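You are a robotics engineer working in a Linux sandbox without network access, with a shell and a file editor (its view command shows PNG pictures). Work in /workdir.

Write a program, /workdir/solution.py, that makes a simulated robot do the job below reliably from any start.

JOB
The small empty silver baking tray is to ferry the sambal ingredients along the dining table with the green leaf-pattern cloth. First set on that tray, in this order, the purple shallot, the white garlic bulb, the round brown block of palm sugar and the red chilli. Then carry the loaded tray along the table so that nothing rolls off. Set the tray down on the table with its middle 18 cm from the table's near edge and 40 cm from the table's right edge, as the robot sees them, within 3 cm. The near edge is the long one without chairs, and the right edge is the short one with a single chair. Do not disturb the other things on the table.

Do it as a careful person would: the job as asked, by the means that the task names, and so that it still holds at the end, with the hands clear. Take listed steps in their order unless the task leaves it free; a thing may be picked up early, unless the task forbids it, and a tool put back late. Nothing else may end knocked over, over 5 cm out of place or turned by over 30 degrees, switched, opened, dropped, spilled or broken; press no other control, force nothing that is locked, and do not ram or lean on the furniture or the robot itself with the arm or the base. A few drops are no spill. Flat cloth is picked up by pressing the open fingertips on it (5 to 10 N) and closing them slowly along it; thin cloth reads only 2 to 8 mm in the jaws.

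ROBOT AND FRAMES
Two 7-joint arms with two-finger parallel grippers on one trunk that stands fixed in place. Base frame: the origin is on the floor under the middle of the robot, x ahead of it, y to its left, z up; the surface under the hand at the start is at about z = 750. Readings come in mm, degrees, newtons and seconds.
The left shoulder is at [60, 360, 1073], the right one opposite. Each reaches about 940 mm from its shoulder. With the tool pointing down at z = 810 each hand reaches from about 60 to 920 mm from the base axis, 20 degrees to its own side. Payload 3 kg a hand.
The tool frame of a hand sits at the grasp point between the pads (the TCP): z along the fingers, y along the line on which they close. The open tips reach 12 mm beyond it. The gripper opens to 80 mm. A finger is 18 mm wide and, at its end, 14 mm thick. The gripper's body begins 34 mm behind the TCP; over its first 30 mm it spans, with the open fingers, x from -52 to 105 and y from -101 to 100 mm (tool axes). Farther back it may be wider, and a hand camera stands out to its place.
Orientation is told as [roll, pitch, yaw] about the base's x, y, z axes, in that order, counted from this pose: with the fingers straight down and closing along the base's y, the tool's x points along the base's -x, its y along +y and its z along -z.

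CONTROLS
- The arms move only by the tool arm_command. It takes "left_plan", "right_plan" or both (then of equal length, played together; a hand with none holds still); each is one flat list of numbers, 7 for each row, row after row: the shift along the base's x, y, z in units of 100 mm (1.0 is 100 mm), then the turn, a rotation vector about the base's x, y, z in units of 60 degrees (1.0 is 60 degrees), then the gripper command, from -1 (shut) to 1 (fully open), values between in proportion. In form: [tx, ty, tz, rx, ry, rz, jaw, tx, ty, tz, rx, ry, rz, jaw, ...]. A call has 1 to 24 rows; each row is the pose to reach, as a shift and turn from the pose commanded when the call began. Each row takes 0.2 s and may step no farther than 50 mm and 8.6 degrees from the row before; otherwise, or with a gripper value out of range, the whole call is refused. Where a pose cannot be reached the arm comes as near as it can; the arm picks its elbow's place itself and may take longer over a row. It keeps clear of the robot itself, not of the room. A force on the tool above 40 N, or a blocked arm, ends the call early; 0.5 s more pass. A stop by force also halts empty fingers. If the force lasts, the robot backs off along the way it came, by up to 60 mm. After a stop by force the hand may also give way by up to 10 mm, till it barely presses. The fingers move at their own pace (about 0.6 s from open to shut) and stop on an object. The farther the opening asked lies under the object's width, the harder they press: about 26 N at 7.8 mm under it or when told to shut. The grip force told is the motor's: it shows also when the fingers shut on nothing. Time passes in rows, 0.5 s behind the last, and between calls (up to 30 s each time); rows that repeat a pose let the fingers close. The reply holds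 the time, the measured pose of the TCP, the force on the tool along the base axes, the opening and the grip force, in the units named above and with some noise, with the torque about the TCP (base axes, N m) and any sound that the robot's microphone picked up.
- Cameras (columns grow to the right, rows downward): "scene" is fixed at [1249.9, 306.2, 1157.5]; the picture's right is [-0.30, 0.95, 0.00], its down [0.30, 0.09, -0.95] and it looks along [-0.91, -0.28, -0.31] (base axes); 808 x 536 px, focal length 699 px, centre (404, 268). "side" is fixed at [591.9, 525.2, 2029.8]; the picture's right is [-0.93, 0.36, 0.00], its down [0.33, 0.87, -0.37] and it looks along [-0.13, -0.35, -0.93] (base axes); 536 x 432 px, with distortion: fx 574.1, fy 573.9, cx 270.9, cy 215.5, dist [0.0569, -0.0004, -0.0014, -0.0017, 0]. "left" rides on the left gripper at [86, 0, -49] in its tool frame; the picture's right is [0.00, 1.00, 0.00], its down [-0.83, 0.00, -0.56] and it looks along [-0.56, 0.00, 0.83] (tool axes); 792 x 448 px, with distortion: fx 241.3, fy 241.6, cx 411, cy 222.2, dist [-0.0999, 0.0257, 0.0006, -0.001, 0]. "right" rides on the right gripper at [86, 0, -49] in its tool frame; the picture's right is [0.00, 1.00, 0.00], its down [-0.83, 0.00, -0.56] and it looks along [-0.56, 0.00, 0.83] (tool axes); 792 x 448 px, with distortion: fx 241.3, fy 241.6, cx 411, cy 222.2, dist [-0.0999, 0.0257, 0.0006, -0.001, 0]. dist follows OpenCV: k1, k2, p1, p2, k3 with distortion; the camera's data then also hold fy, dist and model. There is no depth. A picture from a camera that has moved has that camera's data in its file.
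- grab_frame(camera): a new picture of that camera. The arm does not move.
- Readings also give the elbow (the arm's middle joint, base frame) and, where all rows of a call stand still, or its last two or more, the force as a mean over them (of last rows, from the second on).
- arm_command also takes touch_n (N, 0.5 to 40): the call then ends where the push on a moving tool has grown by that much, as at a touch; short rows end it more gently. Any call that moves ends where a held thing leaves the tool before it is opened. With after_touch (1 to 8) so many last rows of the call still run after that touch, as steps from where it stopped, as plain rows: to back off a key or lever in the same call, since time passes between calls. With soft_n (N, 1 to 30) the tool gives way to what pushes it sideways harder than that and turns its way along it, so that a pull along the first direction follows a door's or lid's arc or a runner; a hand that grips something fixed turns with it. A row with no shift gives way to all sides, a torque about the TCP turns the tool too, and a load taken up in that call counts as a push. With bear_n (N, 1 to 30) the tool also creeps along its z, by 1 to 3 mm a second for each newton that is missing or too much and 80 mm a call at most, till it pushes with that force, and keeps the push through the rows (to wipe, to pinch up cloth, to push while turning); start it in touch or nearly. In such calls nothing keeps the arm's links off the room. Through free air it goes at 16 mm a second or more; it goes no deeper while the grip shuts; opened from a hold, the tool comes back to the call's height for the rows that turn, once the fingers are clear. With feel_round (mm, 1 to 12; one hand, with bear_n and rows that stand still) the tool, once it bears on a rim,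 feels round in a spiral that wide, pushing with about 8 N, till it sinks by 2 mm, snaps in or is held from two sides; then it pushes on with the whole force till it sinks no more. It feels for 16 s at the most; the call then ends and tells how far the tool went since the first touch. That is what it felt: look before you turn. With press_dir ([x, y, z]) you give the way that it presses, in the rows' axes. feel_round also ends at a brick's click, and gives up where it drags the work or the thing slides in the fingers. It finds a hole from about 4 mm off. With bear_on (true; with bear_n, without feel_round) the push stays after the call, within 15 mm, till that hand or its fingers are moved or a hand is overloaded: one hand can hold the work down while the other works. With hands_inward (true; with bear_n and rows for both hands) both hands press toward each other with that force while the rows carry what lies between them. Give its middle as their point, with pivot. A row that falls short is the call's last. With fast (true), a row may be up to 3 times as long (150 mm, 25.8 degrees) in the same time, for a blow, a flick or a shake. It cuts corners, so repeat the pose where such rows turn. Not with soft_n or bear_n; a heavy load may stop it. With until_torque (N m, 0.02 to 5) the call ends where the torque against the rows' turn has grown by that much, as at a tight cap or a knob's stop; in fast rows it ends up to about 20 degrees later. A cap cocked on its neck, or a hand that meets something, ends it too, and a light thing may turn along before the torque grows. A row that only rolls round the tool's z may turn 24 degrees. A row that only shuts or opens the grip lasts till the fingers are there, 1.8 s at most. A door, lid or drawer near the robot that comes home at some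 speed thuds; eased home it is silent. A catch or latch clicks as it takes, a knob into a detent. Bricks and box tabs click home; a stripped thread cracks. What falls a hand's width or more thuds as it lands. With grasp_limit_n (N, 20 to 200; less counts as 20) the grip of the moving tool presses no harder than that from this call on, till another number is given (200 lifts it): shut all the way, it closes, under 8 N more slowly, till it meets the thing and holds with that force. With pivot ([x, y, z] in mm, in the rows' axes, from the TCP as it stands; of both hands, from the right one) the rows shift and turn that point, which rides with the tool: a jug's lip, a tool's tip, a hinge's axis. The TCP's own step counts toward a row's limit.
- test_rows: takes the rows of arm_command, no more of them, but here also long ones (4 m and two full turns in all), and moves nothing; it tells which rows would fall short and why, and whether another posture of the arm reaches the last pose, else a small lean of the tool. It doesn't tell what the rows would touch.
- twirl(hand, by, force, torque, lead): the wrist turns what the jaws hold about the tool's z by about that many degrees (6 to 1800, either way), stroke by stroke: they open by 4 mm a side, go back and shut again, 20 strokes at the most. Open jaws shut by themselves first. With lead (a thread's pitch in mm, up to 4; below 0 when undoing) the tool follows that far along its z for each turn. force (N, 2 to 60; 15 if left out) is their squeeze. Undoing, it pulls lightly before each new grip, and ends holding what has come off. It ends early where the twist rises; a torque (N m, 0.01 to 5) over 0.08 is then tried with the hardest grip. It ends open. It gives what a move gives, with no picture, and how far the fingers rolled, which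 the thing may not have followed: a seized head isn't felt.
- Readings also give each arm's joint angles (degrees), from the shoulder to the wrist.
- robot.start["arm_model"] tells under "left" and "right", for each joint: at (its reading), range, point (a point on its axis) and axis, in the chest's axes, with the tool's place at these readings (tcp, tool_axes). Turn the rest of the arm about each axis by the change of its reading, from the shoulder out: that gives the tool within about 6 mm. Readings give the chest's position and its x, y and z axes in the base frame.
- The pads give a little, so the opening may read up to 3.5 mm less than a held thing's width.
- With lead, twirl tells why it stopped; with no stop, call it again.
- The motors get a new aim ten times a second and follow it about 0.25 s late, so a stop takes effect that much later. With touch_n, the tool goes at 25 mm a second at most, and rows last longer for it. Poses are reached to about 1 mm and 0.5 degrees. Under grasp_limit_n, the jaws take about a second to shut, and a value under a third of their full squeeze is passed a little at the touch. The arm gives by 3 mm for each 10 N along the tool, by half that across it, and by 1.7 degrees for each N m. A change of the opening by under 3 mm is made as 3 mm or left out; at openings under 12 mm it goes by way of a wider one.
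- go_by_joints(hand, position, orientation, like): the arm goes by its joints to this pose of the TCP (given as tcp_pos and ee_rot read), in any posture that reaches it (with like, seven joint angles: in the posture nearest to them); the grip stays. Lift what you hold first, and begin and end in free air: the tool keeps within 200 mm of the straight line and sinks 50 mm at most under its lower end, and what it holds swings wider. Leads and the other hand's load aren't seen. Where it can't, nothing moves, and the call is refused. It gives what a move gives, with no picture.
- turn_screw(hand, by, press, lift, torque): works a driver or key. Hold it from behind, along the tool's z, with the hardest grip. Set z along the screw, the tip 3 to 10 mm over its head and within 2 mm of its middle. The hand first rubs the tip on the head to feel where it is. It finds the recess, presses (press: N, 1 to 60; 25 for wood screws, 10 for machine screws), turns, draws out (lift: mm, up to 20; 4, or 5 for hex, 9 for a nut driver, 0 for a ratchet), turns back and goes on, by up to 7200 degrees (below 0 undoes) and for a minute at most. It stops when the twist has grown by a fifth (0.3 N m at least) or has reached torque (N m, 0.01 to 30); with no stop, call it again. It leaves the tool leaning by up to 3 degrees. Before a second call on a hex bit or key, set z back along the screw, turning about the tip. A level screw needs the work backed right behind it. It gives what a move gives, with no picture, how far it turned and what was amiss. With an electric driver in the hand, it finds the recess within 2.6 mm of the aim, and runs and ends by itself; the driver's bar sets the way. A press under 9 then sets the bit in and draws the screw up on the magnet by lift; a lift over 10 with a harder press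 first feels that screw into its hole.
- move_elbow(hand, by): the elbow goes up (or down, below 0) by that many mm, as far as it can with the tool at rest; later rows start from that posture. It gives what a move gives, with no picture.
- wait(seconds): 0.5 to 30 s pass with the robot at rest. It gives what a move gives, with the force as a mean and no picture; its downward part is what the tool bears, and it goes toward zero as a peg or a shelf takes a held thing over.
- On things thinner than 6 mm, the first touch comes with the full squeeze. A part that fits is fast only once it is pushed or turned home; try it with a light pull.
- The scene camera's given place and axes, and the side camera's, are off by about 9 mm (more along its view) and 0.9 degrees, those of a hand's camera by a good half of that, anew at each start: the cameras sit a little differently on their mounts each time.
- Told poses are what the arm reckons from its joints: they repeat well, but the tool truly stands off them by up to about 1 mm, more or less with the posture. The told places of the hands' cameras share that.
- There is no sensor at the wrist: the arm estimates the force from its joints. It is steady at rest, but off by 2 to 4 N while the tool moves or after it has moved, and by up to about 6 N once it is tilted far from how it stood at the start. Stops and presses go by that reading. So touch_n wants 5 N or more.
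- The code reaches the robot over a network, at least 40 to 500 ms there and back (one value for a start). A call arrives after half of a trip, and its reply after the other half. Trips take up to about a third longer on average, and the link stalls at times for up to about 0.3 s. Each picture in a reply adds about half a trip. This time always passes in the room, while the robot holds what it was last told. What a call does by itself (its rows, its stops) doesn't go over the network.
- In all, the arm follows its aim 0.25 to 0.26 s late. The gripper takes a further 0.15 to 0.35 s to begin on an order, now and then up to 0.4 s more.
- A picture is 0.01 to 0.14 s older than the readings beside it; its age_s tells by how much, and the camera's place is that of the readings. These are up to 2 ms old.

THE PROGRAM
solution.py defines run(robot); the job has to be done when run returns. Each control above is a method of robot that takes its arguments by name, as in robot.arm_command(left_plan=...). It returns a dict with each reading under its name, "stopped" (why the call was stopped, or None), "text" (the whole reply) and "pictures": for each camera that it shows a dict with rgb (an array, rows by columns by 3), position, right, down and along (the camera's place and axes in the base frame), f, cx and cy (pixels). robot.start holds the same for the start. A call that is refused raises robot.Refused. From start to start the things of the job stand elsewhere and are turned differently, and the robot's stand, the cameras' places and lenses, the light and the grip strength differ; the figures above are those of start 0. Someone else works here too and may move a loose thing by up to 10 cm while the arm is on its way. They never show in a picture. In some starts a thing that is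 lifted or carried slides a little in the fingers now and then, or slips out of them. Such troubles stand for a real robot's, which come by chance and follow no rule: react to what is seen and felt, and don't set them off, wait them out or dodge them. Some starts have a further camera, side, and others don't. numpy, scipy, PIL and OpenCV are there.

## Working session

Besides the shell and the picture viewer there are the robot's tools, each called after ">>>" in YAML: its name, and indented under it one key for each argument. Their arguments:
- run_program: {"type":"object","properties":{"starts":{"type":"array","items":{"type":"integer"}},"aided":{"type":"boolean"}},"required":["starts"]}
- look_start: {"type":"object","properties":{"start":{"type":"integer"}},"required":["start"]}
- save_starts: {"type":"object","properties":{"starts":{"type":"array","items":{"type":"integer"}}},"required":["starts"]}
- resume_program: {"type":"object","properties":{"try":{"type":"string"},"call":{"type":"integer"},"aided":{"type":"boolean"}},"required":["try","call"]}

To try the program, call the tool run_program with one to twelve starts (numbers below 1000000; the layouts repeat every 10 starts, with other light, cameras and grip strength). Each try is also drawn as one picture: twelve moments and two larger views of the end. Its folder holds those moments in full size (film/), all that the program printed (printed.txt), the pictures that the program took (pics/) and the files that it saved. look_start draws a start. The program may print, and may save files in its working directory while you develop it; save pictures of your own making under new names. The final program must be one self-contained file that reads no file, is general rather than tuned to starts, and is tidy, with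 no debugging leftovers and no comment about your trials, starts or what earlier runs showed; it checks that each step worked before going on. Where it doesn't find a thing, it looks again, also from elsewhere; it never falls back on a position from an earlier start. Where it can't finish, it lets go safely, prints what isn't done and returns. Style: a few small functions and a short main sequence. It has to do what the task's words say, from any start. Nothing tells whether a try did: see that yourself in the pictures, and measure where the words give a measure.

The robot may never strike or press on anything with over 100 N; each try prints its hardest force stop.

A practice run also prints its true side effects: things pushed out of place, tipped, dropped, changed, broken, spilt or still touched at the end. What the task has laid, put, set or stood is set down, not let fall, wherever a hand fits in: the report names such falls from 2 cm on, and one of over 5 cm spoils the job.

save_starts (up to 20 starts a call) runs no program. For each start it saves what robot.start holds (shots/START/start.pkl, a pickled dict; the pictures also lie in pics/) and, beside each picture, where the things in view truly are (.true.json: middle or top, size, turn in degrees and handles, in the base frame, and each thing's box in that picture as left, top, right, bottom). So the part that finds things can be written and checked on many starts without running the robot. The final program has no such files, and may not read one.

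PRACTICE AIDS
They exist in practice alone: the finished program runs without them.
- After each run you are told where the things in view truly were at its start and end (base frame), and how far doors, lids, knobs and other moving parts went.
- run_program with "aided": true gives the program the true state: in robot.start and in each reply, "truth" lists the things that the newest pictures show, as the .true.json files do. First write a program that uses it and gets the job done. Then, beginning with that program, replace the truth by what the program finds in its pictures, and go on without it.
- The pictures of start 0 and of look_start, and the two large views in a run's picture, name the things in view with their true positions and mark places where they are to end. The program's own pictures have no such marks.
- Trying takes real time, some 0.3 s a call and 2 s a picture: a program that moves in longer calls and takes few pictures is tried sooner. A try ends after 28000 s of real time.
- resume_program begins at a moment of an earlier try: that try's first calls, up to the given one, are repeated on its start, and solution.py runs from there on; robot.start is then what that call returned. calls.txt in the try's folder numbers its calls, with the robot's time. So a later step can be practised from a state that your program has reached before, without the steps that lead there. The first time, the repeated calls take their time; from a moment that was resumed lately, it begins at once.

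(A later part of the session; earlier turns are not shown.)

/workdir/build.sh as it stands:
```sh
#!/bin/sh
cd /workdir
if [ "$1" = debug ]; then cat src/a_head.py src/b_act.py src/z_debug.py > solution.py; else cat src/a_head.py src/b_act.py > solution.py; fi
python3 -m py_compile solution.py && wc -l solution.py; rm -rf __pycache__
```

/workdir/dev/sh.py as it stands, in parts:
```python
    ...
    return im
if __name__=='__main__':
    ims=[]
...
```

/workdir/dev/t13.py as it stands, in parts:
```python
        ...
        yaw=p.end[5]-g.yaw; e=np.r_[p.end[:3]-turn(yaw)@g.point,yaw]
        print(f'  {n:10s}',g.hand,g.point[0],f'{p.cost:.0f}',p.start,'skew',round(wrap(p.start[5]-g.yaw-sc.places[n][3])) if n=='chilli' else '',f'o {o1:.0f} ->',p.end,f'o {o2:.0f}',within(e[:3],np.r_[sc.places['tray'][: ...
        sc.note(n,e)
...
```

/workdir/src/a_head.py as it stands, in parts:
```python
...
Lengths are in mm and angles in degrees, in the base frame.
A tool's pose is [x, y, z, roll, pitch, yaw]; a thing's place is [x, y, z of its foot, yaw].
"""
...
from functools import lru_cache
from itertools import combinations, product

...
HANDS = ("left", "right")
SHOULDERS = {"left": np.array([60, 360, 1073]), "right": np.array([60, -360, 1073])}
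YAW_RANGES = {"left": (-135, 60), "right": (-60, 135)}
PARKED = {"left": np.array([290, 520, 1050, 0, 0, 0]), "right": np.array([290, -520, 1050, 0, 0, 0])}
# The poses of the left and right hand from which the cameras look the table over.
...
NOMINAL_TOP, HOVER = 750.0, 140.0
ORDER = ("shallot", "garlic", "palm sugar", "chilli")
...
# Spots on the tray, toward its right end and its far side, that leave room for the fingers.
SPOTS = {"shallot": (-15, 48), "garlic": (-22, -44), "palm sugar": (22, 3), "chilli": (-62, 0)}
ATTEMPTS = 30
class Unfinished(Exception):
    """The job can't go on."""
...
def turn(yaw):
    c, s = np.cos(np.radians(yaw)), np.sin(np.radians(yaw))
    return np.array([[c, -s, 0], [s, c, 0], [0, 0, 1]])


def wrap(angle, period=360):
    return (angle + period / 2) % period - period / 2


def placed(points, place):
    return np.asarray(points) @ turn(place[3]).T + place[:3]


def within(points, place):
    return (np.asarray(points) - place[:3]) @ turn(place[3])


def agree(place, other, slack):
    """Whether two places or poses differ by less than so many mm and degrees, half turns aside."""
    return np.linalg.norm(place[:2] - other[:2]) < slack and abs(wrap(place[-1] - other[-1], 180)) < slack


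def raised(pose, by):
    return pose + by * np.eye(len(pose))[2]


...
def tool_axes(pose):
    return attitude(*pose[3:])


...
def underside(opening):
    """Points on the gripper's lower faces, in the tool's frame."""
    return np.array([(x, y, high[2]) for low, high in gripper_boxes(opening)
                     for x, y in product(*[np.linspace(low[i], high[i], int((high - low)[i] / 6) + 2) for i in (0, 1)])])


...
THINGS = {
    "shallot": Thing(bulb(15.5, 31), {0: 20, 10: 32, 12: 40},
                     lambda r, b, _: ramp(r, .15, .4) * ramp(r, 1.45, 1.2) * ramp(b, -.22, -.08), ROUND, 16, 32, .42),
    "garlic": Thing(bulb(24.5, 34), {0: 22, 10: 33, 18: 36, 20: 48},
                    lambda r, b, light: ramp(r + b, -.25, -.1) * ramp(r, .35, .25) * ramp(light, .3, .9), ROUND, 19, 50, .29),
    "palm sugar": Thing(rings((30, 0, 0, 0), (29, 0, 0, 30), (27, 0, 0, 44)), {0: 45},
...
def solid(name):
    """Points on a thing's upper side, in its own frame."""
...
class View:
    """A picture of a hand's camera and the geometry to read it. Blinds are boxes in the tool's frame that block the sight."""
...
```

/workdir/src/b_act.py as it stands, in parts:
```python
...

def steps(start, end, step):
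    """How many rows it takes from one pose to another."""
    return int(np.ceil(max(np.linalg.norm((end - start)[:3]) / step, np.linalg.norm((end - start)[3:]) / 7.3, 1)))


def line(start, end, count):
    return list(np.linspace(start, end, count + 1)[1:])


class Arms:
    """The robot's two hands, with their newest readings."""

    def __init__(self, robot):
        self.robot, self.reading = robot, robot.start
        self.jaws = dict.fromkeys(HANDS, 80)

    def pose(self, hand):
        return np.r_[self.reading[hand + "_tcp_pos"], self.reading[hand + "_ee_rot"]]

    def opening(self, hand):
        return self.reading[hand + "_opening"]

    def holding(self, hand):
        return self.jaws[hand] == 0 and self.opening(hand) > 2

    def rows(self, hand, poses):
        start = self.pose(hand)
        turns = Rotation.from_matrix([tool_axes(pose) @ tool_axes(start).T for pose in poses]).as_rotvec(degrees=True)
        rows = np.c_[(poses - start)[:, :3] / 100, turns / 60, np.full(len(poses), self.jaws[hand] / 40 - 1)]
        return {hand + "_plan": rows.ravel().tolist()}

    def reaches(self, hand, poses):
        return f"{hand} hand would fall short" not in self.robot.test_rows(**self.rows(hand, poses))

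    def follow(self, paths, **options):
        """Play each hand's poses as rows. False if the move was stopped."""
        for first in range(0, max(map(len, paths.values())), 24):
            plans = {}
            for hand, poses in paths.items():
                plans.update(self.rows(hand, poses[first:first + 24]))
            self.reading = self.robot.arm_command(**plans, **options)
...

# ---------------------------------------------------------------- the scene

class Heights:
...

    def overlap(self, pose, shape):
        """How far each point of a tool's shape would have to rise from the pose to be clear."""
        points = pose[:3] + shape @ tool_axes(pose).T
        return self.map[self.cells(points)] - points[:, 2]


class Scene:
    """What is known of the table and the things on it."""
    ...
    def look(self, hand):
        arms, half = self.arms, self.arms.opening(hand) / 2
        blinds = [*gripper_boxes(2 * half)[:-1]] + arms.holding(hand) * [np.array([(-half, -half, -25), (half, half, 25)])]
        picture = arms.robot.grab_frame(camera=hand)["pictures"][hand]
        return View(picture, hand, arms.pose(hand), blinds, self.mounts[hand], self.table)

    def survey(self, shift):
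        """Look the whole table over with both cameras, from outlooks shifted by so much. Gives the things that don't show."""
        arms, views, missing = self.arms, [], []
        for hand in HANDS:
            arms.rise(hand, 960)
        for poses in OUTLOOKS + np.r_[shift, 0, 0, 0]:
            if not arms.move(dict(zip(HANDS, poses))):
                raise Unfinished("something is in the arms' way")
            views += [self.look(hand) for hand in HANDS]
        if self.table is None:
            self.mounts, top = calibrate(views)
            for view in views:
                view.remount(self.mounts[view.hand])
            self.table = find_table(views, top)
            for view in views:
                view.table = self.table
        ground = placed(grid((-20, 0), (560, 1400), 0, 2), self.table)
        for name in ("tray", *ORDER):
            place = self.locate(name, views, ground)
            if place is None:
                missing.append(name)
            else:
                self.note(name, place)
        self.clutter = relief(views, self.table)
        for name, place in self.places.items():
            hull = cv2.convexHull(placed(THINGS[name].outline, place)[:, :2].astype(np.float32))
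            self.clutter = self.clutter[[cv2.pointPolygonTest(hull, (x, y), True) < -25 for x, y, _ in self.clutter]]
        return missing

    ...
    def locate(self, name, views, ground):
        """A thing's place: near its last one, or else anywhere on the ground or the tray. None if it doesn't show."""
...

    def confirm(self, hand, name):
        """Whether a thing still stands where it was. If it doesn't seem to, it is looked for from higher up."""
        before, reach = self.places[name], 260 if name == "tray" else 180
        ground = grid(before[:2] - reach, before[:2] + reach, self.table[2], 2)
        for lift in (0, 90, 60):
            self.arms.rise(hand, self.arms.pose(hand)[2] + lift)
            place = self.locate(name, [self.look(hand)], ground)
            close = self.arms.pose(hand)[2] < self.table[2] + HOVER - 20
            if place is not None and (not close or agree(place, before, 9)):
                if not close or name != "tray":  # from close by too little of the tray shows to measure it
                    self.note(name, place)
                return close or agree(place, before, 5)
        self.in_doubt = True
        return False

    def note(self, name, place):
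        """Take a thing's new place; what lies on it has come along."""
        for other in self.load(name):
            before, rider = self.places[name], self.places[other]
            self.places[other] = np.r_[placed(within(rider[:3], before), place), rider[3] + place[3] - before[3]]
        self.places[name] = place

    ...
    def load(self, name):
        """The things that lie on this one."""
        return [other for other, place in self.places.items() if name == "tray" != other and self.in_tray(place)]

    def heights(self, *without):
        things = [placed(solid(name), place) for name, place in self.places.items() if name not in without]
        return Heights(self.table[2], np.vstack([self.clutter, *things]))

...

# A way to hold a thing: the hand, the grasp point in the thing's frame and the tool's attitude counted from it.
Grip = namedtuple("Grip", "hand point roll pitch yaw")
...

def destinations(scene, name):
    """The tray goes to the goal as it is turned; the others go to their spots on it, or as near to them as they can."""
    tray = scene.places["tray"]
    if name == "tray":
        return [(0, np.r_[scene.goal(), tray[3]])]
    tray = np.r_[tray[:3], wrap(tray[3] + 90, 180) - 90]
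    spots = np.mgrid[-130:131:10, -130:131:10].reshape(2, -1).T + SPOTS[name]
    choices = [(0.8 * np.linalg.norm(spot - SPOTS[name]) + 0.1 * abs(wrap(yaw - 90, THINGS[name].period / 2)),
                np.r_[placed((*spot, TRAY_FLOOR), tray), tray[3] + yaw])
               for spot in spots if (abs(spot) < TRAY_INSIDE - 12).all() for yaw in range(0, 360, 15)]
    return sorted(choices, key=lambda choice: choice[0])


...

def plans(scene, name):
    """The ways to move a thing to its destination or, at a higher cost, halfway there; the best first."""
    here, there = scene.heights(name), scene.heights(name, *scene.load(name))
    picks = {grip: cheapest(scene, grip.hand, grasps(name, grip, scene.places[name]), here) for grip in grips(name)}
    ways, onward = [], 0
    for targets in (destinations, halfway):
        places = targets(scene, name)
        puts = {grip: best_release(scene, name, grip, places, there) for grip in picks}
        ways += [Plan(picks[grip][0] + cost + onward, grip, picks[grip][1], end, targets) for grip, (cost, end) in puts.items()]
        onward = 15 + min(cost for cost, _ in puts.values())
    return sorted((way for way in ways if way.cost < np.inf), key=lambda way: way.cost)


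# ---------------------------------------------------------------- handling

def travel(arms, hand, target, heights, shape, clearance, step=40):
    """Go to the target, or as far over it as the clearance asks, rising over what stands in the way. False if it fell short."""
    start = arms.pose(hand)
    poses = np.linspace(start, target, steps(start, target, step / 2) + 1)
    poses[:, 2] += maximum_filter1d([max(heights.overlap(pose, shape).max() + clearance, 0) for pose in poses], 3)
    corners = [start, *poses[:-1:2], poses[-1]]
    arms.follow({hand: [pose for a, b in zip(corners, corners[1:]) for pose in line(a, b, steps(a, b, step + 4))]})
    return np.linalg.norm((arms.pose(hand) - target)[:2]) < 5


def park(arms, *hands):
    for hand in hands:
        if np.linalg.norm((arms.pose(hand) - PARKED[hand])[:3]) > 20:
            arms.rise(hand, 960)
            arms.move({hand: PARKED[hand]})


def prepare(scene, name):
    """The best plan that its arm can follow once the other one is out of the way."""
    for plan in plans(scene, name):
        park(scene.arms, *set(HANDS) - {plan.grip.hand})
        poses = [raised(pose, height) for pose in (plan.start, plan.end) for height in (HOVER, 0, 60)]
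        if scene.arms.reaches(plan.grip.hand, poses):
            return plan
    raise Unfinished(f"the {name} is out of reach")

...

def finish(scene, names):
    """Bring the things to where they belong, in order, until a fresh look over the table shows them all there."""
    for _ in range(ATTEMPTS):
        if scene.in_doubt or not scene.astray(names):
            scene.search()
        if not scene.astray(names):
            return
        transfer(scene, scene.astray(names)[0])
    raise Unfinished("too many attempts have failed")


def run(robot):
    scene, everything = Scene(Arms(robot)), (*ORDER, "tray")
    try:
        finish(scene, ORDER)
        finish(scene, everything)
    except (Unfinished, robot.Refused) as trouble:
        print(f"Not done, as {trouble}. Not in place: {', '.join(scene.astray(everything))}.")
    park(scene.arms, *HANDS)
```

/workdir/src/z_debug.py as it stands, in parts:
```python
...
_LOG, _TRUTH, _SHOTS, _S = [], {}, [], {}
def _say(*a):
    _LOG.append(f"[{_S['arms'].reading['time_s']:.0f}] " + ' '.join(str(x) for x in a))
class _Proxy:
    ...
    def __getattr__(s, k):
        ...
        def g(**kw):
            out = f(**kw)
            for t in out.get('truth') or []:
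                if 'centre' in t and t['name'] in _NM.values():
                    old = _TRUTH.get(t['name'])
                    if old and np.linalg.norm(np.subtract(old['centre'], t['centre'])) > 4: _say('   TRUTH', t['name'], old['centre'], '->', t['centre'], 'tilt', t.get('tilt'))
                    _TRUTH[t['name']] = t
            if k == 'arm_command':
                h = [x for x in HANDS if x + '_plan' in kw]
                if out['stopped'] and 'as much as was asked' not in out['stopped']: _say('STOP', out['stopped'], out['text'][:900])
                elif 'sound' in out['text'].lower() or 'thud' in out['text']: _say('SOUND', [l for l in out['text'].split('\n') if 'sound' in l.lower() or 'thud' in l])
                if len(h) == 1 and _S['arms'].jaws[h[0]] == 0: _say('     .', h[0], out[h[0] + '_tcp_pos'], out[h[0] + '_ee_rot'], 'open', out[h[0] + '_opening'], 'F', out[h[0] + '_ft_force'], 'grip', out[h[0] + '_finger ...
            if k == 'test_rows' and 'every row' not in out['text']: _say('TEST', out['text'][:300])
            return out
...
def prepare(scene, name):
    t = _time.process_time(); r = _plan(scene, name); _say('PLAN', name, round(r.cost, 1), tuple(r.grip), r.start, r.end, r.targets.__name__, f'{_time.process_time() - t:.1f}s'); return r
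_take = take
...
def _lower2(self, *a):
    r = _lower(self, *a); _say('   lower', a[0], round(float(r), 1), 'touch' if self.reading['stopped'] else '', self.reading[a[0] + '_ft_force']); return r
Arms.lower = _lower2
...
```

```bash
cd /workdir && sed -n '/PLAN chilli/,/#28/p' runs/011_start49/log.txt | cut -c1-190; echo; sed -n '/TAKE tray/,/BRING/p' runs/011_start43/log.txt | grep -v -e shallot -e garlic -e sugar -e chilli | cut -c1-190; echo;  sed -n '/TAKE tray/,/BRING/p' runs/011_start42/log.txt | grep -v -e shallot -e garlic -e sugar -e chilli | cut -c1-190
```

```text
[98] PLAN chilli 39.5 ('left', (-20, 0, 14.5), 0, 0, 0) [ 641.  -148.7  763.8    0.     0.   -63.9] [465.5 147.2 763.8   0.    0.    8.1] halfway 8.7s
[110]   locate chilli #24+1 True [ 632.6 -173.6  749.3  247.1] q [0.72] err [-1.4 -0.6] 
[112]   locate chilli #25+1 True [ 634.  -175.7  749.3  249.1] q [0.66] err [ 0.  -2.7] 
[117]    lower left -1.7 touch [-0.7, 0.4, 1.8]
[118]    TRUTH chilli [634.0, -173.0, 758.0] -> [650.0, -169.0, 758.0] tilt 0
[118]      . left [641.1, -156.3, 764.8] [0.0, 0.0, -62.9] open 12.6 F [-0.9, -0.5, 0.1] grip 21.5 
[119] TAKE chilli True
[119]    TRUTH chilli [650.0, -169.0, 758.0] -> [525.0, -144.0, 774.0] tilt 3
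[119]      . left [513.0, -133.7, 781.7] [0.4, -0.1, -51.1] open 12.6 F [-0.1, -0.4, 1.2] grip 21.5 
[122]    TRUTH chilli [525.0, -144.0, 774.0] -> [524.0, -145.0, 758.0] tilt 3
[122]      . left [512.3, -134.8, 765.6] [0.4, -0.1, -51.2] open 12.6 F [-0.9, -0.1, 2.3] grip 22.4 touch
[124]    lower left 1.8 touch [-0.9, -0.1, 2.3]
[124] BRING chilli True
[127]   locate chilli #26+1 True [ 515.  -139.3  749.3  -54.2] q [0.68] err [-9.   5.7] MOVED
[127] PLAN chilli 6.6 ('left', (0, 0, 14.5), 0, 0, 0) [ 515.  -139.3  763.8    0.     0.   -54.2] [452.6 403.  767.8   0.    0.    0.1] destinations 9.4s
[138]   locate chilli #27+1 True [ 514.8 -139.4  749.3  -53.6] q [0.66] err [-9.2  5.6] 
[140]   locate chilli #28+1 True [ 522.6 -146.4  749.3  -54.5] q [0.71] err [-1.4 -1.4] MOVED

[206] TAKE tray True
[206]    TRUTH cake tin [537.0, 118.0, 761.0] -> [608.0, -223.0, 768.0] tilt 4
[206]      . right [606.5, -319.2, 792.0] [1.7, -0.2, -0.2] open 3.6 F [0.7, 1.9, -1.4] grip 23.8 
[211]    TRUTH cake tin [608.0, -223.0, 768.0] -> [608.0, -231.0, 768.0] tilt 4
[211]      . right [607.3, -327.2, 792.4] [1.4, -0.1, 0.2] open 3.6 F [-1.0, 1.3, -2.7] grip 24.2 
[212]    TRUTH cake tin [608.0, -231.0, 768.0] -> [608.0, -230.0, 761.0] tilt 0
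[212]      . right [608.0, -327.5, 778.8] [1.6, -0.3, 0.2] open 3.6 F [-0.5, -0.7, -3.5] grip 24.2 touch
[215]      . right [608.1, -327.6, 778.6] [1.6, -0.2, 0.2] open 3.6 F [-0.2, 0.0, -3.0] grip 23.8 touch
[217]    lower right 11.2 touch [-0.2, 0.0, -3.0]
[217]    TRUTH cake tin [609.0, -230.0, 761.0] -> [608.0, -230.0, 768.0] tilt 4
[217]      . right [607.1, -326.6, 792.5] [1.2, 0.1, -0.2] open 3.6 F [-1.2, -0.5, -1.6] grip 23.9 
[218]    TRUTH cake tin [608.0, -230.0, 768.0] -> [609.0, -229.0, 761.0] tilt 0
[218]      . right [607.8, -326.5, 778.9] [1.3, 0.2, -0.2] open 3.6 F [-1.3, 0.6, -1.3] grip 23.6 touch
[221]      . right [607.7, -326.7, 778.6] [1.4, 0.3, -0.2] open 3.6 F [-1.0, -0.3, -1.6] grip 23.7 touch
[222]    lower right 11.2 touch [-1.0, -0.3, -1.6]
[222]    TRUTH cake tin [609.0, -229.0, 761.0] -> [608.0, -231.0, 768.0] tilt 4
[222]      . right [607.3, -327.5, 792.5] [1.4, -0.1, 0.3] open 3.6 F [-0.6, 2.0, -2.0] grip 23.5 
[224]    TRUTH cake tin [608.0, -231.0, 768.0] -> [608.0, -230.0, 761.0] tilt 0
[224]      . right [607.7, -327.7, 779.0] [1.5, -0.3, 0.3] open 3.6 F [0.0, -0.1, -1.5] grip 23.7 touch
[226]      . right [607.8, -327.8, 778.7] [1.5, -0.3, 0.3] open 3.6 F [-1.2, -0.9, -0.1] grip 24.0 touch
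[228]    lower right 11.3 touch [-1.2, -0.9, -0.1]
[228] BRING tray True

[193] TAKE tray True
[193]    TRUTH cake tin [578.0, 142.0, 761.0] -> [649.0, -198.0, 774.0] tilt 3
[193]      . right [650.9, -296.0, 791.2] [1.7, 0.1, 0.5] open 4.0 F [0.3, 2.8, -3.8] grip 28.6 
[199]    TRUTH cake tin [649.0, -198.0, 774.0] -> [657.0, -230.0, 769.0] tilt 4
[199]      . right [658.4, -327.9, 790.6] [2.0, 0.0, 0.5] open 4.2 F [0.8, 2.2, -2.3] grip 29.4 
[200]    TRUTH cake tin [657.0, -230.0, 769.0] -> [657.0, -230.0, 761.0] tilt 0
[200]      . right [658.4, -327.9, 775.7] [1.8, 0.0, 0.4] open 3.6 F [-0.5, 0.5, -1.5] grip 29.3 touch
[203]      . right [658.5, -328.0, 775.7] [1.8, 0.0, 0.4] open 3.6 F [-0.3, 0.5, -1.2] grip 29.0 touch
[204]    lower right 9.7 touch [-0.3, 0.5, -1.2]
[204] BRING tray True
```

```bash
cd /workdir && cat > dev/carry.py <<'EOF'
import sys,re,glob
for d in sorted(sum([glob.glob(f'runs/{a}_start*') for a in sys.argv[1:]],[]), key=lambda s:int(s.split('start')[1])):
    t=open(d+'/log.txt').read()
    out=[]
    for m in re.finditer(r'TAKE ([a-z ]+) True(.*?)BRING [a-z ]+ (\w+)',t,re.S):
        n,b,ok=m.groups(); low=re.findall(r'lower \w+ (\S+)',b)
        if n=='tray':
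            z=re.findall(r'TRUTH cake tin .* -> \[\S+ \S+ (\S+)\] tilt (\d+)',b); h=re.findall(r'\. \w+ \[\S+ \S+ (\S+)\].* open (\S+) F.* grip (\S+)',b)
            out.append(f'TRAY {z[:2]} tcp {h[:1]} low {low} {ok}')
        else: out.append(f'{n[:3]} {low[0] if low else ok}')
    print(d[5:],' '.join(out).replace("'",""))
EOF
python3 dev/carry.py 010 011
```

```text
010_start22 sha 0.4 gar -0.1 pal 1.0 chi 0.5 TRAY [(791.0, 1), (790.0, 1)] tcp [(799.4, 4.0, 27.5)] low [-0.4] True
010_start23 sha 0.2 gar -0.8 pal -0.0 chi 2.2 TRAY [(789.0, 1), (790.0, 0)] tcp [(796.7, 3.7, 44.4)] low [2.3] True
010_start24 sha 0.2 gar 0.3 pal -0.1 chi -2.4 TRAY [(794.0, 0), (794.0, 0)] tcp [(801.1, 3.8, 35.3)] low [-2.9] True
010_start25 sha -0.8 gar 0.4 pal -0.0 chi 0.1 TRAY [(788.0, 1), (773.0, 7)] tcp [(800.1, 3.9, 36.0)] low [6.6] True
010_start26 sha 0.1 gar -0.2 pal 0.4 chi 2.8 TRAY [(789.0, 0), (789.0, 0)] tcp [(796.8, 3.8, 37.1)] low [2.3] True
010_start27 sha 1.3 gar 0.1 pal 0.3 chi 0.5 chi 0.7 TRAY [(761.0, 0)] tcp [(799.9, 0.0, 28.7)] low [] False TRAY [(791.0, 0), (791.0, 1)] tcp [(798.9, 3.8, 42.4)] low [0.4] True
010_start28 sha -0.2 gar 0.1 pal 0.2 chi -1.1 TRAY [(792.0, 0), (792.0, 1)] tcp [(799.6, 3.7, 31.0)] low [-1.2] True
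010_start29 sha 0.2 gar -0.3 pal 0.3 chi 6.2 TRAY [(788.0, 1), (787.0, 1)] tcp [(797.9, 4.0, 28.0)] low [1.4] True
011_start30 sha -0.0 gar -0.0 pal 0.5 chi 1.7 TRAY [(781.0, 2), (782.0, 2)] tcp [(791.9, 4.2, 26.0)] low [1.2] True
011_start31 sha -0.4 gar 0.3 pal 0.6 chi -0.4 TRAY [(783.0, 1), (781.0, 2)] tcp [(793.7, 4.1, 27.2)] low [0.5] True
011_start34 sha 0.0 gar -0.2 pal 0.2 chi -0.4 TRAY [(787.0, 0), (786.0, 0)] tcp [(794.9, 3.8, 35.6)] low [-0.5] True
011_start35 sha -0.3 gar 0.0 pal -0.5 chi -0.3 TRAY [(787.0, 0), (786.0, 0)] tcp [(794.6, 3.9, 32.4)] low [-0.1] True
011_start36 sha -0.2 gar 0.5 pal 0.4 chi 1.0 TRAY [(784.0, 1), (783.0, 1)] tcp [(791.9, 4.0, 28.5)] low [1.5] True
011_start37 sha -0.4 gar -0.9 pal -0.2 chi 1.0 chi 3.0 TRAY [(773.0, 7), (773.0, 7)] tcp [(793.1, 5.2, 20.5)] low [2.2] True
011_start39 sha 0.1 gar 0.1 pal 0.4 chi 0.1 TRAY [(787.0, 0), (786.0, 0)] tcp [(794.4, 3.9, 30.9)] low [-0.4] True
011_start42 sha -0.3 gar -0.2 pal 1.1 chi 3.0 TRAY [(774.0, 3), (769.0, 4)] tcp [(791.2, 4.0, 28.6)] low [9.7] True
011_start43 sha 0.6 gar 0.3 pal -0.3 chi 0.6 TRAY [(768.0, 4), (768.0, 4)] tcp [(792.0, 3.6, 23.8)] low [11.2, 11.2, 11.3] True
011_start49 sha -0.2 gar 0.3 pal 0.2 chi 1.8 chi 1.4 TRAY [(773.0, 7), (773.0, 7)] tcp [(792.4, 5.4, 22.5)] low [2.5] True
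```

```bash
cd /workdir && cp src/a_head.py dev/a_head_v2.py && cp src/b_act.py dev/b_act_v2.py && python3 - <<'EOF'
def sub(s, a, b):
    assert s.count(a) == 1, (s.count(a), a)
    return s.replace(a, b)
s = open('src/a_head.py').read()
s = sub(s, '''def raised(pose, by):
    return pose + by * np.eye(len(pose))[2]
''', '''def raised(poses, by):
    return poses + np.multiply.outer(by, [0, 0, 1, 0, 0, 0])
''')
s = sub(s, '''A tool's pose is [x, y, z, roll, pitch, yaw]; a thing's place is [x, y, z of its foot, yaw].''',
 '''A thing's place is [x, y, z of its foot, yaw]. A tool's pose is [x, y, z, roll, pitch, yaw];
"hands" names one hand or both, and "poses" holds a row for each of them.''')
s = sub(s, '''{"shallot": (-15, 48), "garlic": (-22, -44), "palm sugar": (22, 3), "chilli": (-62, 0)}''', '''{"shallot": (-5, 48), "garlic": (-12, -44), "palm sugar": (32, 3), "chilli": (-52, 0)}''')
s = sub(s, '''PARKED = {"left": np.array([290, 520, 1050, 0, 0, 0]), "right": np.array([290, -520, 1050, 0, 0, 0])}''', '''PARKED = {"left": [290, 520, 1050, 0, 0, 0], "right": [290, -520, 1050, 0, 0, 0]}''')
open('src/a_head.py', 'w').write(s)

s = open('src/b_act.py').read()
a, b = s.index('def steps('), s.index('# ---------------------------------------------------------------- the scene')
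s = s[:a] + '''def steps(start, end, step):
    """How many rows it takes from some poses to others."""
    shift, swing = np.linalg.norm((end - start).reshape(-1, 2, 3), axis=2).max(0)
    return int(np.ceil(max(shift / step, swing / 7.3, 1)))


def line(start, end, step):
    return np.linspace(start, end, steps(start, end, step) + 1)[1:]


class Arms:
    """The robot's two hands, with their newest readings."""

    def __init__(self, robot):
        self.robot, self.reading = robot, robot.start
        self.jaws = dict.fromkeys(HANDS, 80)

    def poses(self, hands):
        return np.array([np.r_[self.reading[hand + "_tcp_pos"], self.reading[hand + "_ee_rot"]] for hand in hands])

    def level(self, hands):
        return self.poses(hands)[:, 2].min()

    def opening(self, hand):
        return self.reading[hand + "_opening"]

    def holding(self, hands):
        """Those of the hands that are shut on something."""
        return tuple(hand for hand in hands if self.jaws[hand] == 0 and self.opening(hand) > 2)

    def rows(self, hands, path):
        plans = {}
        for hand, start, poses in zip(hands, self.poses(hands), np.swapaxes(path, 0, 1)):
            turns = Rotation.from_matrix([tool_axes(pose) @ tool_axes(start).T for pose in poses]).as_rotvec(degrees=True)
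            rows = np.c_[(poses - start)[:, :3] / 100, turns / 60, np.full(len(poses), self.jaws[hand] / 40 - 1)]
            plans[hand + "_plan"] = rows.ravel().tolist()
        return plans

    def reaches(self, hands, path):
        answer = self.robot.test_rows(**self.rows(hands, path))
        return not any(f"{hand} hand would fall short" in answer for hand in hands)

    def follow(self, hands, path, **options):
        """Play a path of poses as rows. False if the move was stopped."""
        for first in range(0, len(path), 24):
            self.reading = self.robot.arm_command(**self.rows(hands, path[first:first + 24]), **options)
            if self.reading["stopped"]:
                return False
        return True

    def move(self, hands, poses, step=44, **options):
        return self.follow(hands, line(self.poses(hands), poses, step), **options)

    def grip(self, hands, opening, **options):
        self.jaws.update(dict.fromkeys(hands, min(opening, 80)))
        self.follow(hands, [self.poses(hands)] * 2, **options)

    def rise(self, hands, level):
        poses = self.poses(hands)
        if self.level(hands) < level - 2:
            self.move(hands, raised(poses, np.maximum(level - poses[:, 2], 0)), 25)

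    def lower(self, hands, level, beyond, step):
        """Go straight down to a touch, at most so far beyond the level; an early one has to show twice. Gives the height left."""
        end = raised(self.poses(hands), level - beyond - self.level(hands))
        for force in (5, 8):
            self.move(hands, end, step, touch_n=force)
            if self.level(hands) < level + 4:
                break
        return self.level(hands) - level


''' + s[b:]
s = sub(s, '''    def overlap(self, pose, shape):
        """How far each point of a tool's shape would have to rise from the pose to be clear."""
        points = pose[:3] + shape @ tool_axes(pose).T''', '''    def overlap(self, poses, shapes):
        """How far each point of the tools' shapes would have to rise from the poses to be clear."""
        points = np.vstack([pose[:3] + shape @ tool_axes(pose).T for pose, shape in zip(poses, shapes)])''')
s = sub(s, '''+ arms.holding(hand) * [np.array([(-half, -half, -25), (half, half, 25)])]''', '''+ [np.array([(-half, -half, -25), (half, half, 25)]) for _ in arms.holding([hand])]''')
s = sub(s, 'View(picture, hand, arms.pose(hand), blinds', 'View(picture, hand, arms.poses([hand])[0], blinds')
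s = sub(s, '''        for hand in HANDS:
            arms.rise(hand, 960)
        for poses''', '''        arms.rise(HANDS, 960)
        for poses''')
s = sub(s, 'arms.move(dict(zip(HANDS, poses)))', 'arms.move(HANDS, poses)')
s = sub(s, 'def confirm(self, hand, name):', 'def confirm(self, hands, name):')
s = sub(s, '''            self.arms.rise(hand, self.arms.pose(hand)[2] + lift)
            place = self.locate(name, [self.look(hand)], ground)
            close = self.arms.pose(hand)[2] <''', '''            self.arms.rise(hands, self.arms.level(hands) + lift)
            place = self.locate(name, [self.look(hand) for hand in hands], ground)
            close = self.arms.level(hands) <''')
a = s.index('# A way to hold a thing')
s = s[:a] + '''# A way to hold a thing: its extra cost, the hands, their grasp points in the thing's frame and their attitude counted from it.
Grip = namedtuple("Grip", "cost hands points pitch yaw")
# A way to move it: the grip, the poses to take it and to leave it at, and the rule that gives the places to leave it at.
Plan = namedtuple("Plan", "cost grip start end targets")


def grips(name):
    """The tray is held by both end walls, staggered for the grippers to pass each other; by one alone it sags."""
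    for pitch in (0, -8, -16, -24, 12):
        z = THINGS[name].hold + 0.1 * abs(pitch)
        if name == "tray":
            yield from (Grip(0, HANDS, ((98, y, z), (-98, -y, z)), pitch, -90) for y in (-48, 48))
        points = {"tray": (-98, 98), "chilli": (0, -20, 18)}.get(name, [0])
        yaws = {"tray": (-90, 90), "chilli": (0, 180)}.get(name, [0])
        yield from (Grip(0.5 * abs(x), (hand,), ((x, 0, z),), pitch, yaw) for hand, x, yaw in product(HANDS, points, yaws))


def tool_poses(grip, place, skew=0):
    return np.array([[*point, 0, grip.pitch, wrap(place[3] + grip.yaw + skew)] for point in placed(grip.points, place)])


def open_width(name, skew):
    return round(min(THINGS[name].width + 20 + 0.45 * abs(wrap(skew, THINGS[name].period)), 80))


def grasps(name, grip, place):
    """The choices for taking a thing: a round one under any yaw, the chilli also askew, for the fingers to turn it square."""
    skews = {"tray": [0], "chilli": sorted(range(-48, 49, 12), key=abs)}.get(name, range(0, 360, 15))
    return [(0.25 * abs(wrap(skew, THINGS[name].period)), tool_poses(grip, place, skew), repeat(underside(open_width(name, skew))))
            for skew in skews]


def laden(name, grip):
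    """The underside of each gripper together with that of the thing in it."""
    return [np.vstack([underside(THINGS[name].width + 12), (solid(name)[::3] * [1, 1, 0] - pose[:3]) @ tool_axes(pose)])
            for pose in tool_poses(grip, np.zeros(4))]


def strain(hand, pose, now):
    """The cost of a pose: an outstretched arm, a lean and a long way there. Infinite out of reach."""
    along = tool_axes(pose)[:, 2]
    arm = SHOULDERS[hand] - pose[:3] + 209 * along
    stretch = np.hypot(arm @ along, np.linalg.norm(arm - arm @ along * along) - 88)
    if stretch > 712 or not YAW_RANGES[hand][0] <= pose[5] <= YAW_RANGES[hand][1]:
        return np.inf
    way = 0.004 * np.linalg.norm((pose - now)[:2]) + 0.02 * np.linalg.norm((pose - now)[3:])
    return 0.3 * max(stretch - 690, 0) + 0.3 * abs(pose[4]) + 0.01 * abs(pose[5]) + way


def cheapest(scene, hands, choices, heights):
    """The cost and poses of the best of the choices, which come as (extra cost, poses, shapes), the cheap ones first."""
    best, now = (np.inf, None), scene.arms.poses(hands)
    for extra, poses, shapes in choices:
        if extra >= best[0]:
            break
        cost = extra + np.mean(list(map(strain, hands, poses, now)))
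        if cost < best[0]:
            cost += 0.7 * np.linalg.norm(heights.overlap(poses, shapes).clip(0))
            cost += 25 * sum(agree(poses[0], miss, 10) for miss in scene.misses)
            best = min(best, (cost, poses), key=lambda choice: choice[0])
    return best


def best_release(scene, name, grip, places, heights):
    """The cost and poses of the best of the places to leave a thing at."""
    shapes = laden(name, grip)
    return cheapest(scene, grip.hands, ((extra, tool_poses(grip, place), shapes) for extra, place in places), heights)


''' + s[s.index('def destinations('):s.index('def plans(')] + '''def plans(scene, name):
    """The ways to move a thing to its destination or, at a higher cost, halfway there; the best first."""
    here, there = scene.heights(name), scene.heights(name, *scene.load(name))
    picks = {grip: cheapest(scene, grip.hands, grasps(name, grip, scene.places[name]), here) for grip in grips(name)}
    ways, onward = [], 0
    for targets in (destinations, halfway):
        places = targets(scene, name)
        puts = {grip: best_release(scene, name, grip, places, there) for grip in picks}
        ways += [Plan(grip.cost + picks[grip][0] + cost + onward, grip, picks[grip][1], end, targets)
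                 for grip, (cost, end) in puts.items()]
        onward = 15 + min(grip.cost + cost for grip, (cost, _) in puts.items())
    return sorted((way for way in ways if way.cost < np.inf), key=lambda way: way.cost)


# ---------------------------------------------------------------- handling

def travel(arms, hands, targets, heights, shapes, clearance, step=40):
    """Go to the targets, or as far over them as the clearance asks, rising over what stands in the way. False if short of them."""
    start = arms.poses(hands)
    path = np.array([start, *line(start, targets, step / 2)])
    path[..., 2] += maximum_filter1d([max(heights.overlap(poses, shapes).max() + clearance, 0) for poses in path], 3)[:, None]
    corners = [start, *path[:-1:2], path[-1]]
    arms.follow(hands, np.vstack([line(a, b, step + 4) for a, b in zip(corners, corners[1:])]))
    return abs(arms.poses(hands) - targets)[:, :2].max() < 5


def park(arms, hands):
    poses = np.array([PARKED[hand] for hand in hands])
    if hands and abs(arms.poses(hands) - poses).max() > 20:
        arms.rise(hands, 960)
        arms.move(hands, poses)


def prepare(scene, name):
    """The best plan that its arms can follow once an idle one is out of the way."""
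    for plan in plans(scene, name):
        park(scene.arms, [hand for hand in HANDS if hand not in plan.grip.hands])
        path = [raised(poses, height) for poses in (plan.start, plan.end) for height in (HOVER, 0, 60)]
        if scene.arms.reaches(plan.grip.hands, path):
            return plan
    raise Unfinished(f"the {name} is out of reach")


def take(scene, name, plan):
    """Come down on a thing, looking at it again on the way, and grip it. False if it isn't held."""
    arms, thing, grip, hands, poses = scene.arms, THINGS[name], plan.grip, plan.grip.hands, plan.start
    planned = scene.places[name]
    skew = poses[0, 5] - grip.yaw - planned[3]
    opening = open_width(name, skew)
    arms.jaws.update(dict.fromkeys(hands, opening))
    for height in [HOVER] if name == "tray" else [HOVER, max(thing.profile.values()) + 32]:
        arrived = travel(arms, hands, raised(poses, height - thing.hold), scene.heights(), repeat(underside(opening)), 15)
        scene.confirm(hands, name)
        if not arrived or scene.in_doubt or not agree(scene.places[name], planned, 14):
            return False
        poses = tool_poses(grip, scene.places[name], skew)
    arms.move(hands, raised(poses, min(arms.level(hands) - poses[0, 2], 65)))
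    thin = thing.width < 20  # taken with the tips just over what they feel under it
    if arms.lower(hands, poses[0, 2], 10 * thin, 3) < 6:
        if thin:
            arms.move(hands, raised(arms.poses(hands), 3))
        arms.grip(hands, 0, grasp_limit_n=200 if name == "tray" else 20)
        if all(0.5 * thing.width < arms.opening(hand) < thing.width + 14 for hand in hands):
            return True
    scene.misses.append(poses[0])
    scene.in_doubt = True
    return False


def carry(scene, name, grip, poses):
    """Take the held thing low over the table to just above the poses. False if it doesn't get there."""
    clearance, step = (25, 16) if name == "tray" else (18, 30)
    arrived = travel(scene.arms, grip.hands, poses, scene.heights(name, *scene.load(name)), laden(name, grip), clearance, step)
    return arrived and scene.arms.holding(grip.hands) == grip.hands


def bring(scene, name, plan):
    """Lower the held thing onto the best of its targets, or else back where it was. False if it has slipped from a hand."""
    arms, grip, hands = scene.arms, plan.grip, plan.grip.hands
    onto_tray = name != "tray" and plan.targets is destinations
    for slack in (10, 10, 15, 20, 25) if onto_tray else (20, 25):  # an early touch that keeps showing: it has slid in the fingers
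        _, poses = best_release(scene, name, grip, plan.targets(scene, name), scene.heights(name, *scene.load(name)))
        if poses is None or scene.in_doubt or arms.holding(hands) != hands:
            break
        if carry(scene, name, grip, poses) and (not onto_tray or scene.confirm(hands, "tray")):
            if arms.lower(hands, poses[0, 2], 8, 2) < slack:
                return arms.holding(hands) == hands
            scene.misses.append(poses[0])
    if arms.holding(hands) == hands:
        carry(scene, name, grip, plan.start)
    if arms.holding(hands):
        arms.lower(arms.holding(hands), plan.start[0, 2], 8, 2)
    return arms.holding(hands) == hands


def let_go(scene, hands):
    """Open the fingers just enough and draw the hands up."""
    arms = scene.arms
    if arms.jaws[hands[0]] == 0:
        arms.grip(hands, max(map(arms.opening, hands)) + 14)
    arms.rise(hands, scene.table[2] + HOVER + 10)


def transfer(scene, name):
    """One attempt to move a thing to where it belongs, with a look at how it went."""
    scene.dropped = None
    plan = prepare(scene, name)
    grip, hands = plan.grip, plan.grip.hands
    if not take(scene, name, plan):
        let_go(scene, hands)
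        return
    if not bring(scene, name, plan):
        scene.dropped, scene.in_doubt = name, True
    pose = scene.arms.poses(hands)[0]
    yaw = pose[5] - grip.yaw
    scene.note(name, np.r_[(pose[:3] - turn(yaw) @ grip.points[0])[:2], scene.places[name][2], yaw])
    let_go(scene, hands)
    if not scene.in_doubt:
        scene.confirm(hands, name)


''' + s[s.index('def finish('):]
s = sub(s, 'park(scene.arms, *HANDS)', 'park(scene.arms, HANDS)')
open('src/b_act.py', 'w').write(s)
s = open('src/a_head.py').read()
s = sub(s, 'import combinations, product', 'import combinations, product, repeat')
open('src/a_head.py', 'w').write(s)

s = open('src/z_debug.py').read()
s = sub(s, """                if len(h) == 1 and _S['arms'].jaws[h[0]] == 0: _say('     .', h[0], out[h[0] + '_tcp_pos'], out[h[0] + '_ee_rot'], 'open', out[h[0] + '_opening'], 'F', out[h[0] + '_ft_force'], 'grip', out[h[0] + '_finger_force'], 'touch' if out['stopped'] else '')""",
"""                for x in h:
                    if _S['arms'].jaws[x] == 0: _say('     .', x, out[x + '_tcp_pos'], out[x + '_ee_rot'], 'open', out[x + '_opening'], 'F', out[x + '_ft_force'], 'grip', out[x + '_finger_force'], 'touch' if out['stopped'] else '')""")
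s = sub(s, """a[0], round(float(r), 1), 'touch' if self.reading['stopped'] else '', self.reading[a[0] + '_ft_force'])""", """a[0][0], round(float(r), 1), 'touch' if self.reading['stopped'] else '', [self.reading[x + '_ft_force'] for x in a[0]])""")
s = sub(s, "tuple(r.grip), r.start, r.end,", "tuple(r.grip)[1:], r.start.ravel(), r.end.ravel(),")
s = sub(s, "out['text'][:900])", "[l for l in out['text'].split('\\n') if 'sound' in l.lower() or 'force' in l])")
open('src/z_debug.py', 'w').write(s)
EOF
cat src/a_head.py src/b_act.py > dev/sol.py
cat > dev/t15.py <<'EOF'
import sys,time; sys.path.insert(0,'dev')
from sh import *
class FakeArms(Arms):
    def __init__(s): s.jaws=dict.fromkeys(HANDS,80)
    def poses(s,hs): return np.array([PARKED[h] for h in hs],float)
def dry(sc,names=(*ORDER,'tray'),say=print):
    worst=0
    for n in names:
      for _ in range(3):
        t=time.time(); P=plans(sc,n); t=time.time()-t
        if not P: say('  NO PLAN',n); return 999
        p=P[0]; g=p.grip; skew=p.start[0,5]-g.yaw-sc.places[n][3]
        o1=sc.heights(n).overlap(p.start,repeat(underside(open_width(n,skew)))).max(); o2=sc.heights(n,*sc.load(n)).overlap(p.end,laden(n,g)).max()
        yaw=p.end[0,5]-g.yaw; e=np.r_[p.end[0,:3]-turn(yaw)@g.points[0],yaw]; worst=max(worst,o1,o2)
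        say(f'  {n:10s}',g.hands,g.points[0][:2],f'{p.cost:.0f}',p.start[0],'skew',round(wrap(skew)) if n=='chilli' else '',f'o {o1:.0f} ->',p.end[0],f'o {o2:.0f}',within(e[:3],np.r_[sc.places['tray'][:3],wrap(sc.places['tray'][3]+90,180)-90])[:2],p.targets.__name__[0],f'{t:.1f}s')
        sc.note(n,e)
        if p.targets is destinations: break
    return worst
if __name__=='__main__':
  for r in sys.argv[1:]:
    sc=Scene(FakeArms()); sc.table,sc.clutter,sc.places=pickle.load(open(f'dev/scene{r}.pkl','rb')); print(r); dry(sc)
EOF
python3 dev/t15.py 0 1 2 3 4 5 6 7 8 9 | grep -v -e '^  shallot' -e '^  garlic' -e '^  palm' | cut -c1-170
```

```text
0
  chilli     ('left',) (0, 0) 4 [ 468.9 -249.3  766.2    0.     0.     2.2] skew 0 o -3 -> [496.  411.4 770.2   0.    0.   -0.1] o -0 [-52.  -0.] d 6.1s
  tray       ('left', 'right') (98, -48) 4 [544.1 457.4 769.7   0.    0.   -0.1] skew  o -3 -> [ 655.9 -126.8  769.7    0.     0.    -0.1] o -0 [584.  112.9] d 0.1s
1
  chilli     ('left',) (0, 0) 4 [424.1 -88.9 764.6   0.    0.    8.7] skew 0 o -2 -> [473.3 193.7 768.6   0.    0.    0.1] o 0 [-52.  -0.] d 1.0s
  tray       ('left', 'right') (98, -48) 4 [521.2 239.7 768.1   0.    0.    0.1] skew  o -3 -> [ 606.1 -129.7  768.1    0.     0.     0.1] o 0 [369.5  84.4] d 0.1s
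2
  chilli     ('right',) (0, 0) 7 [ 661.1 -230.4  765.6    0.     0.    62.8] skew 0 o -2 -> [577.7 193.9 769.6   0.    0.    0.3] o 0 [-52.  -0.] d 1.0s
  tray       ('left', 'right') (98, 48) 4 [529.5 239.7 769.1   0.    0.    0.3] skew  o 0 -> [ 607.3 -130.   769.1    0.     0.     0.3] o 0 [370.   76.1] d 0.1s
3
  chilli     ('right',) (0, 0) 6 [ 613.8 -210.3  763.4    0.     0.   -35.2] skew 0 o -3 -> [538.1 171.8 767.4   0.    0.    0.1] o -0 [-52.   0.] d 1.0s
  tray       ('left', 'right') (98, -48) 4 [585.9 217.9 766.9   0.    0.    0.1] skew  o -3 -> [ 654.  -129.6  766.9    0.     0.     0.1] o -0 [347.7  67.2] d 0.1s
4
  chilli     ('left',) (0, 0) 5 [629.5 -96.  767.8   0.    0.   42.8] skew 0 o -2 -> [507.9 344.7 771.8   0.    0.   -0.2] o 0 [-52.   0.] d 5.7s
  tray       ('left', 'right') (98, 48) 4 [460.1 390.9 771.3   0.    0.   -0.2] skew  o 0 -> [ 560.1 -176.1  771.3    0.     0.    -0.2] o 0 [566.6 102.1] d 0.1s
5
  chilli     ('left',) (0, 0) 6 [651.9 -12.9 766.1   0.    0.  -91.9] skew 0 o -3 -> [489.7 375.4 770.1   0.    0.    0.3] o -0 [-52.   0.] d 6.3s
  tray       ('left', 'right') (98, 48) 4 [441.4 421.1 769.6   0.    0.    0.3] skew  o -0 -> [ 560.2 -177.2  769.6    0.     0.     0.3] o -0 [598.9 115.6] d 0.1s
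6
  chilli     ('right',) (0, 0) 9 [ 775.7 -133.   762.5    0.     0.   -37.1] skew 0 o 2 -> [498.5 232.  766.5   0.    0.   -0.6] o -0 [-52.   0.] d 1.1s
  tray       ('left', 'right') (98, 48) 4 [451.  278.5 766.    0.    0.   -0.6] skew  o -0 -> [ 559.3 -129.3  766.     0.     0.    -0.6] o -0 [406.6 112.6] d 0.1s
7
  chilli     ('right',) (0, 0) 21 [738.1 -99.8 764.9   0.    0.   37. ] skew 0 o -3 -> [ 488.2 -150.   764.9    0.     0.     7. ] o -0 [492.5 -28.9] h 6.2s
  chilli     ('left',) (0, 0) 4 [ 488.2 -150.   764.9    0.     0.     7. ] skew 0 o -3 -> [513.2 394.7 768.9   0.    0.    0.4] o -0 [-52.  -0.] d 5.9s
  tray       ('left', 'right') (98, 48) 6 [464.9 440.4 768.4   0.    0.    0.4] skew  o -0 -> [ 509.6 -130.1  768.4    0.     0.     0.4] o -0 [570.8  40.6] d 0.1s
8
  chilli     ('right',) (0, 0) 7 [ 497.6 -312.6  766.4    0.     0.    83.3] skew 0 o -3 -> [509.6 224.7 770.4   0.    0.    0.1] o -0 [-52.   0.] d 1.0s
  tray       ('left', 'right') (98, 48) 4 [461.5 270.6 769.9   0.    0.    0.1] skew  o -0 -> [ 508.6 -128.3  769.9    0.     0.     0.1] o -0 [399.   46.4] d 0.1s
9
  chilli     ('left',) (0, 0) 23 [ 635.9 -165.3  764.5    0.    -8.   -63.8] skew 48 o -2 -> [453.5 394.  768.5   0.   -8.    0.3] o 0 [-52.   0.] d 6.6s
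  tray       ('left', 'right') (98, 48) 4 [405.3 439.7 767.2   0.    0.    0.3] skew  o 0 -> [509.7 -79.  767.2   0.    0.    0.3] o 0 [519.3 101.6] d 0.1s
```

```bash
cd /workdir && python3 - <<'EOF'
s = open('src/b_act.py').read()
a = "    arms.move(hands, raised(poses, min(arms.level(hands) - poses[0, 2], 65)))\n"
assert a in s
s = s.replace(a, "    travel(arms, hands, raised(poses, 45), scene.heights(), fingers, 15)\n")
s = s.replace('''    opening = open_width(name, skew)
    arms.jaws.update(dict.fromkeys(hands, opening))
''', '''    arms.jaws.update(dict.fromkeys(hands, open_width(name, skew)))
    fingers = repeat(underside(open_width(name, skew)))
''').replace("scene.heights(), repeat(underside(opening)), 15)", "scene.heights(), fingers, 15)")
open('src/b_act.py', 'w').write(s)
EOF
./build.sh debug; grep -n 'BRING chilli' -A1 runs/011_start43/log.txt | cut -c1-100; sed -n '72,82p' runs/011_start43/calls.txt | cut -c1-100
```

```text
849 solution.py
60:[150] BRING chilli True
61-[154]   locate chilli #27+1 True [ 539.7  180.7  753.4 -181.3] q [0.79] err [7.7 0.7] 
72 139.9 s arm_command
73 144.0 s arm_command
74 144.4 s grab_frame
75 150.5 s arm_command
76 152.2 s arm_command
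77 154.3 s arm_command
78 154.6 s grab_frame
79 156.4 s arm_command
80 160.0 s arm_command
81 160.4 s grab_frame
82 161.0 s grab_frame
```

>>> resume_program:
  try: "runs/011_start43"
  call: 78
  aided: true

```text
start 43: the program ran to its end; ended at 262 s after 55 calls; force stops 0; side effects: none; picture: runs/012_start43/film.png
truly, at the start (base frame, mm): shallot middle [589.0, -102.0, 770.0], turned 59.0 degrees; cake tin top [537.0, 120.0, 754.0], turned -90.0 degrees; garlic bulb middle [467.0, -197.0, 774.0], turned 79.0 degrees; palm sugar block middle [681.0, -106.0, 772.0], turned -105.0 degrees; chilli middle [603.0, -205.0, 758.0], turned 152.0 degrees; cake tin middle [537.0, 120.0, 761.0], turned -90.0 degrees; dining table top [850.0, 73.0, 750.0], turned -90.0 degrees; nasi lemak packet middle [801.0, 79.0, 773.0]; melamine plate middle [800.0, 80.0, 761.0], turned -90.0 degrees; table spoon middle [780.0, 250.0, 752.0], turned -30.0 degrees; tiffin lid middle [800.0, -290.0, 833.0], turned -90.0 degrees; tiffin tin middle [800.0, -290.0, 780.0], turned -90.0 degrees; tiffin tin middle [800.0, -435.0, 780.0], turned -90.0 degrees; tea spoon middle [745.0, 410.0, 756.0], turned -65.0 degrees
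truly, at the end (base frame, mm): shallot middle [656.0, -215.0, 774.0], turned 43.0 degrees; cake tin top [606.0, -230.0, 754.0], turned -90.0 degrees; garlic bulb middle [563.0, -209.0, 778.0], turned 81.0 degrees; palm sugar block middle [609.0, -253.0, 776.0], turned -121.0 degrees; chilli middle [602.0, -170.0, 762.0], turned -172.0 degrees; cake tin middle [606.0, -230.0, 761.0], turned -90.0 degrees; dining table top [850.0, 73.0, 750.0], turned -90.0 degrees
```

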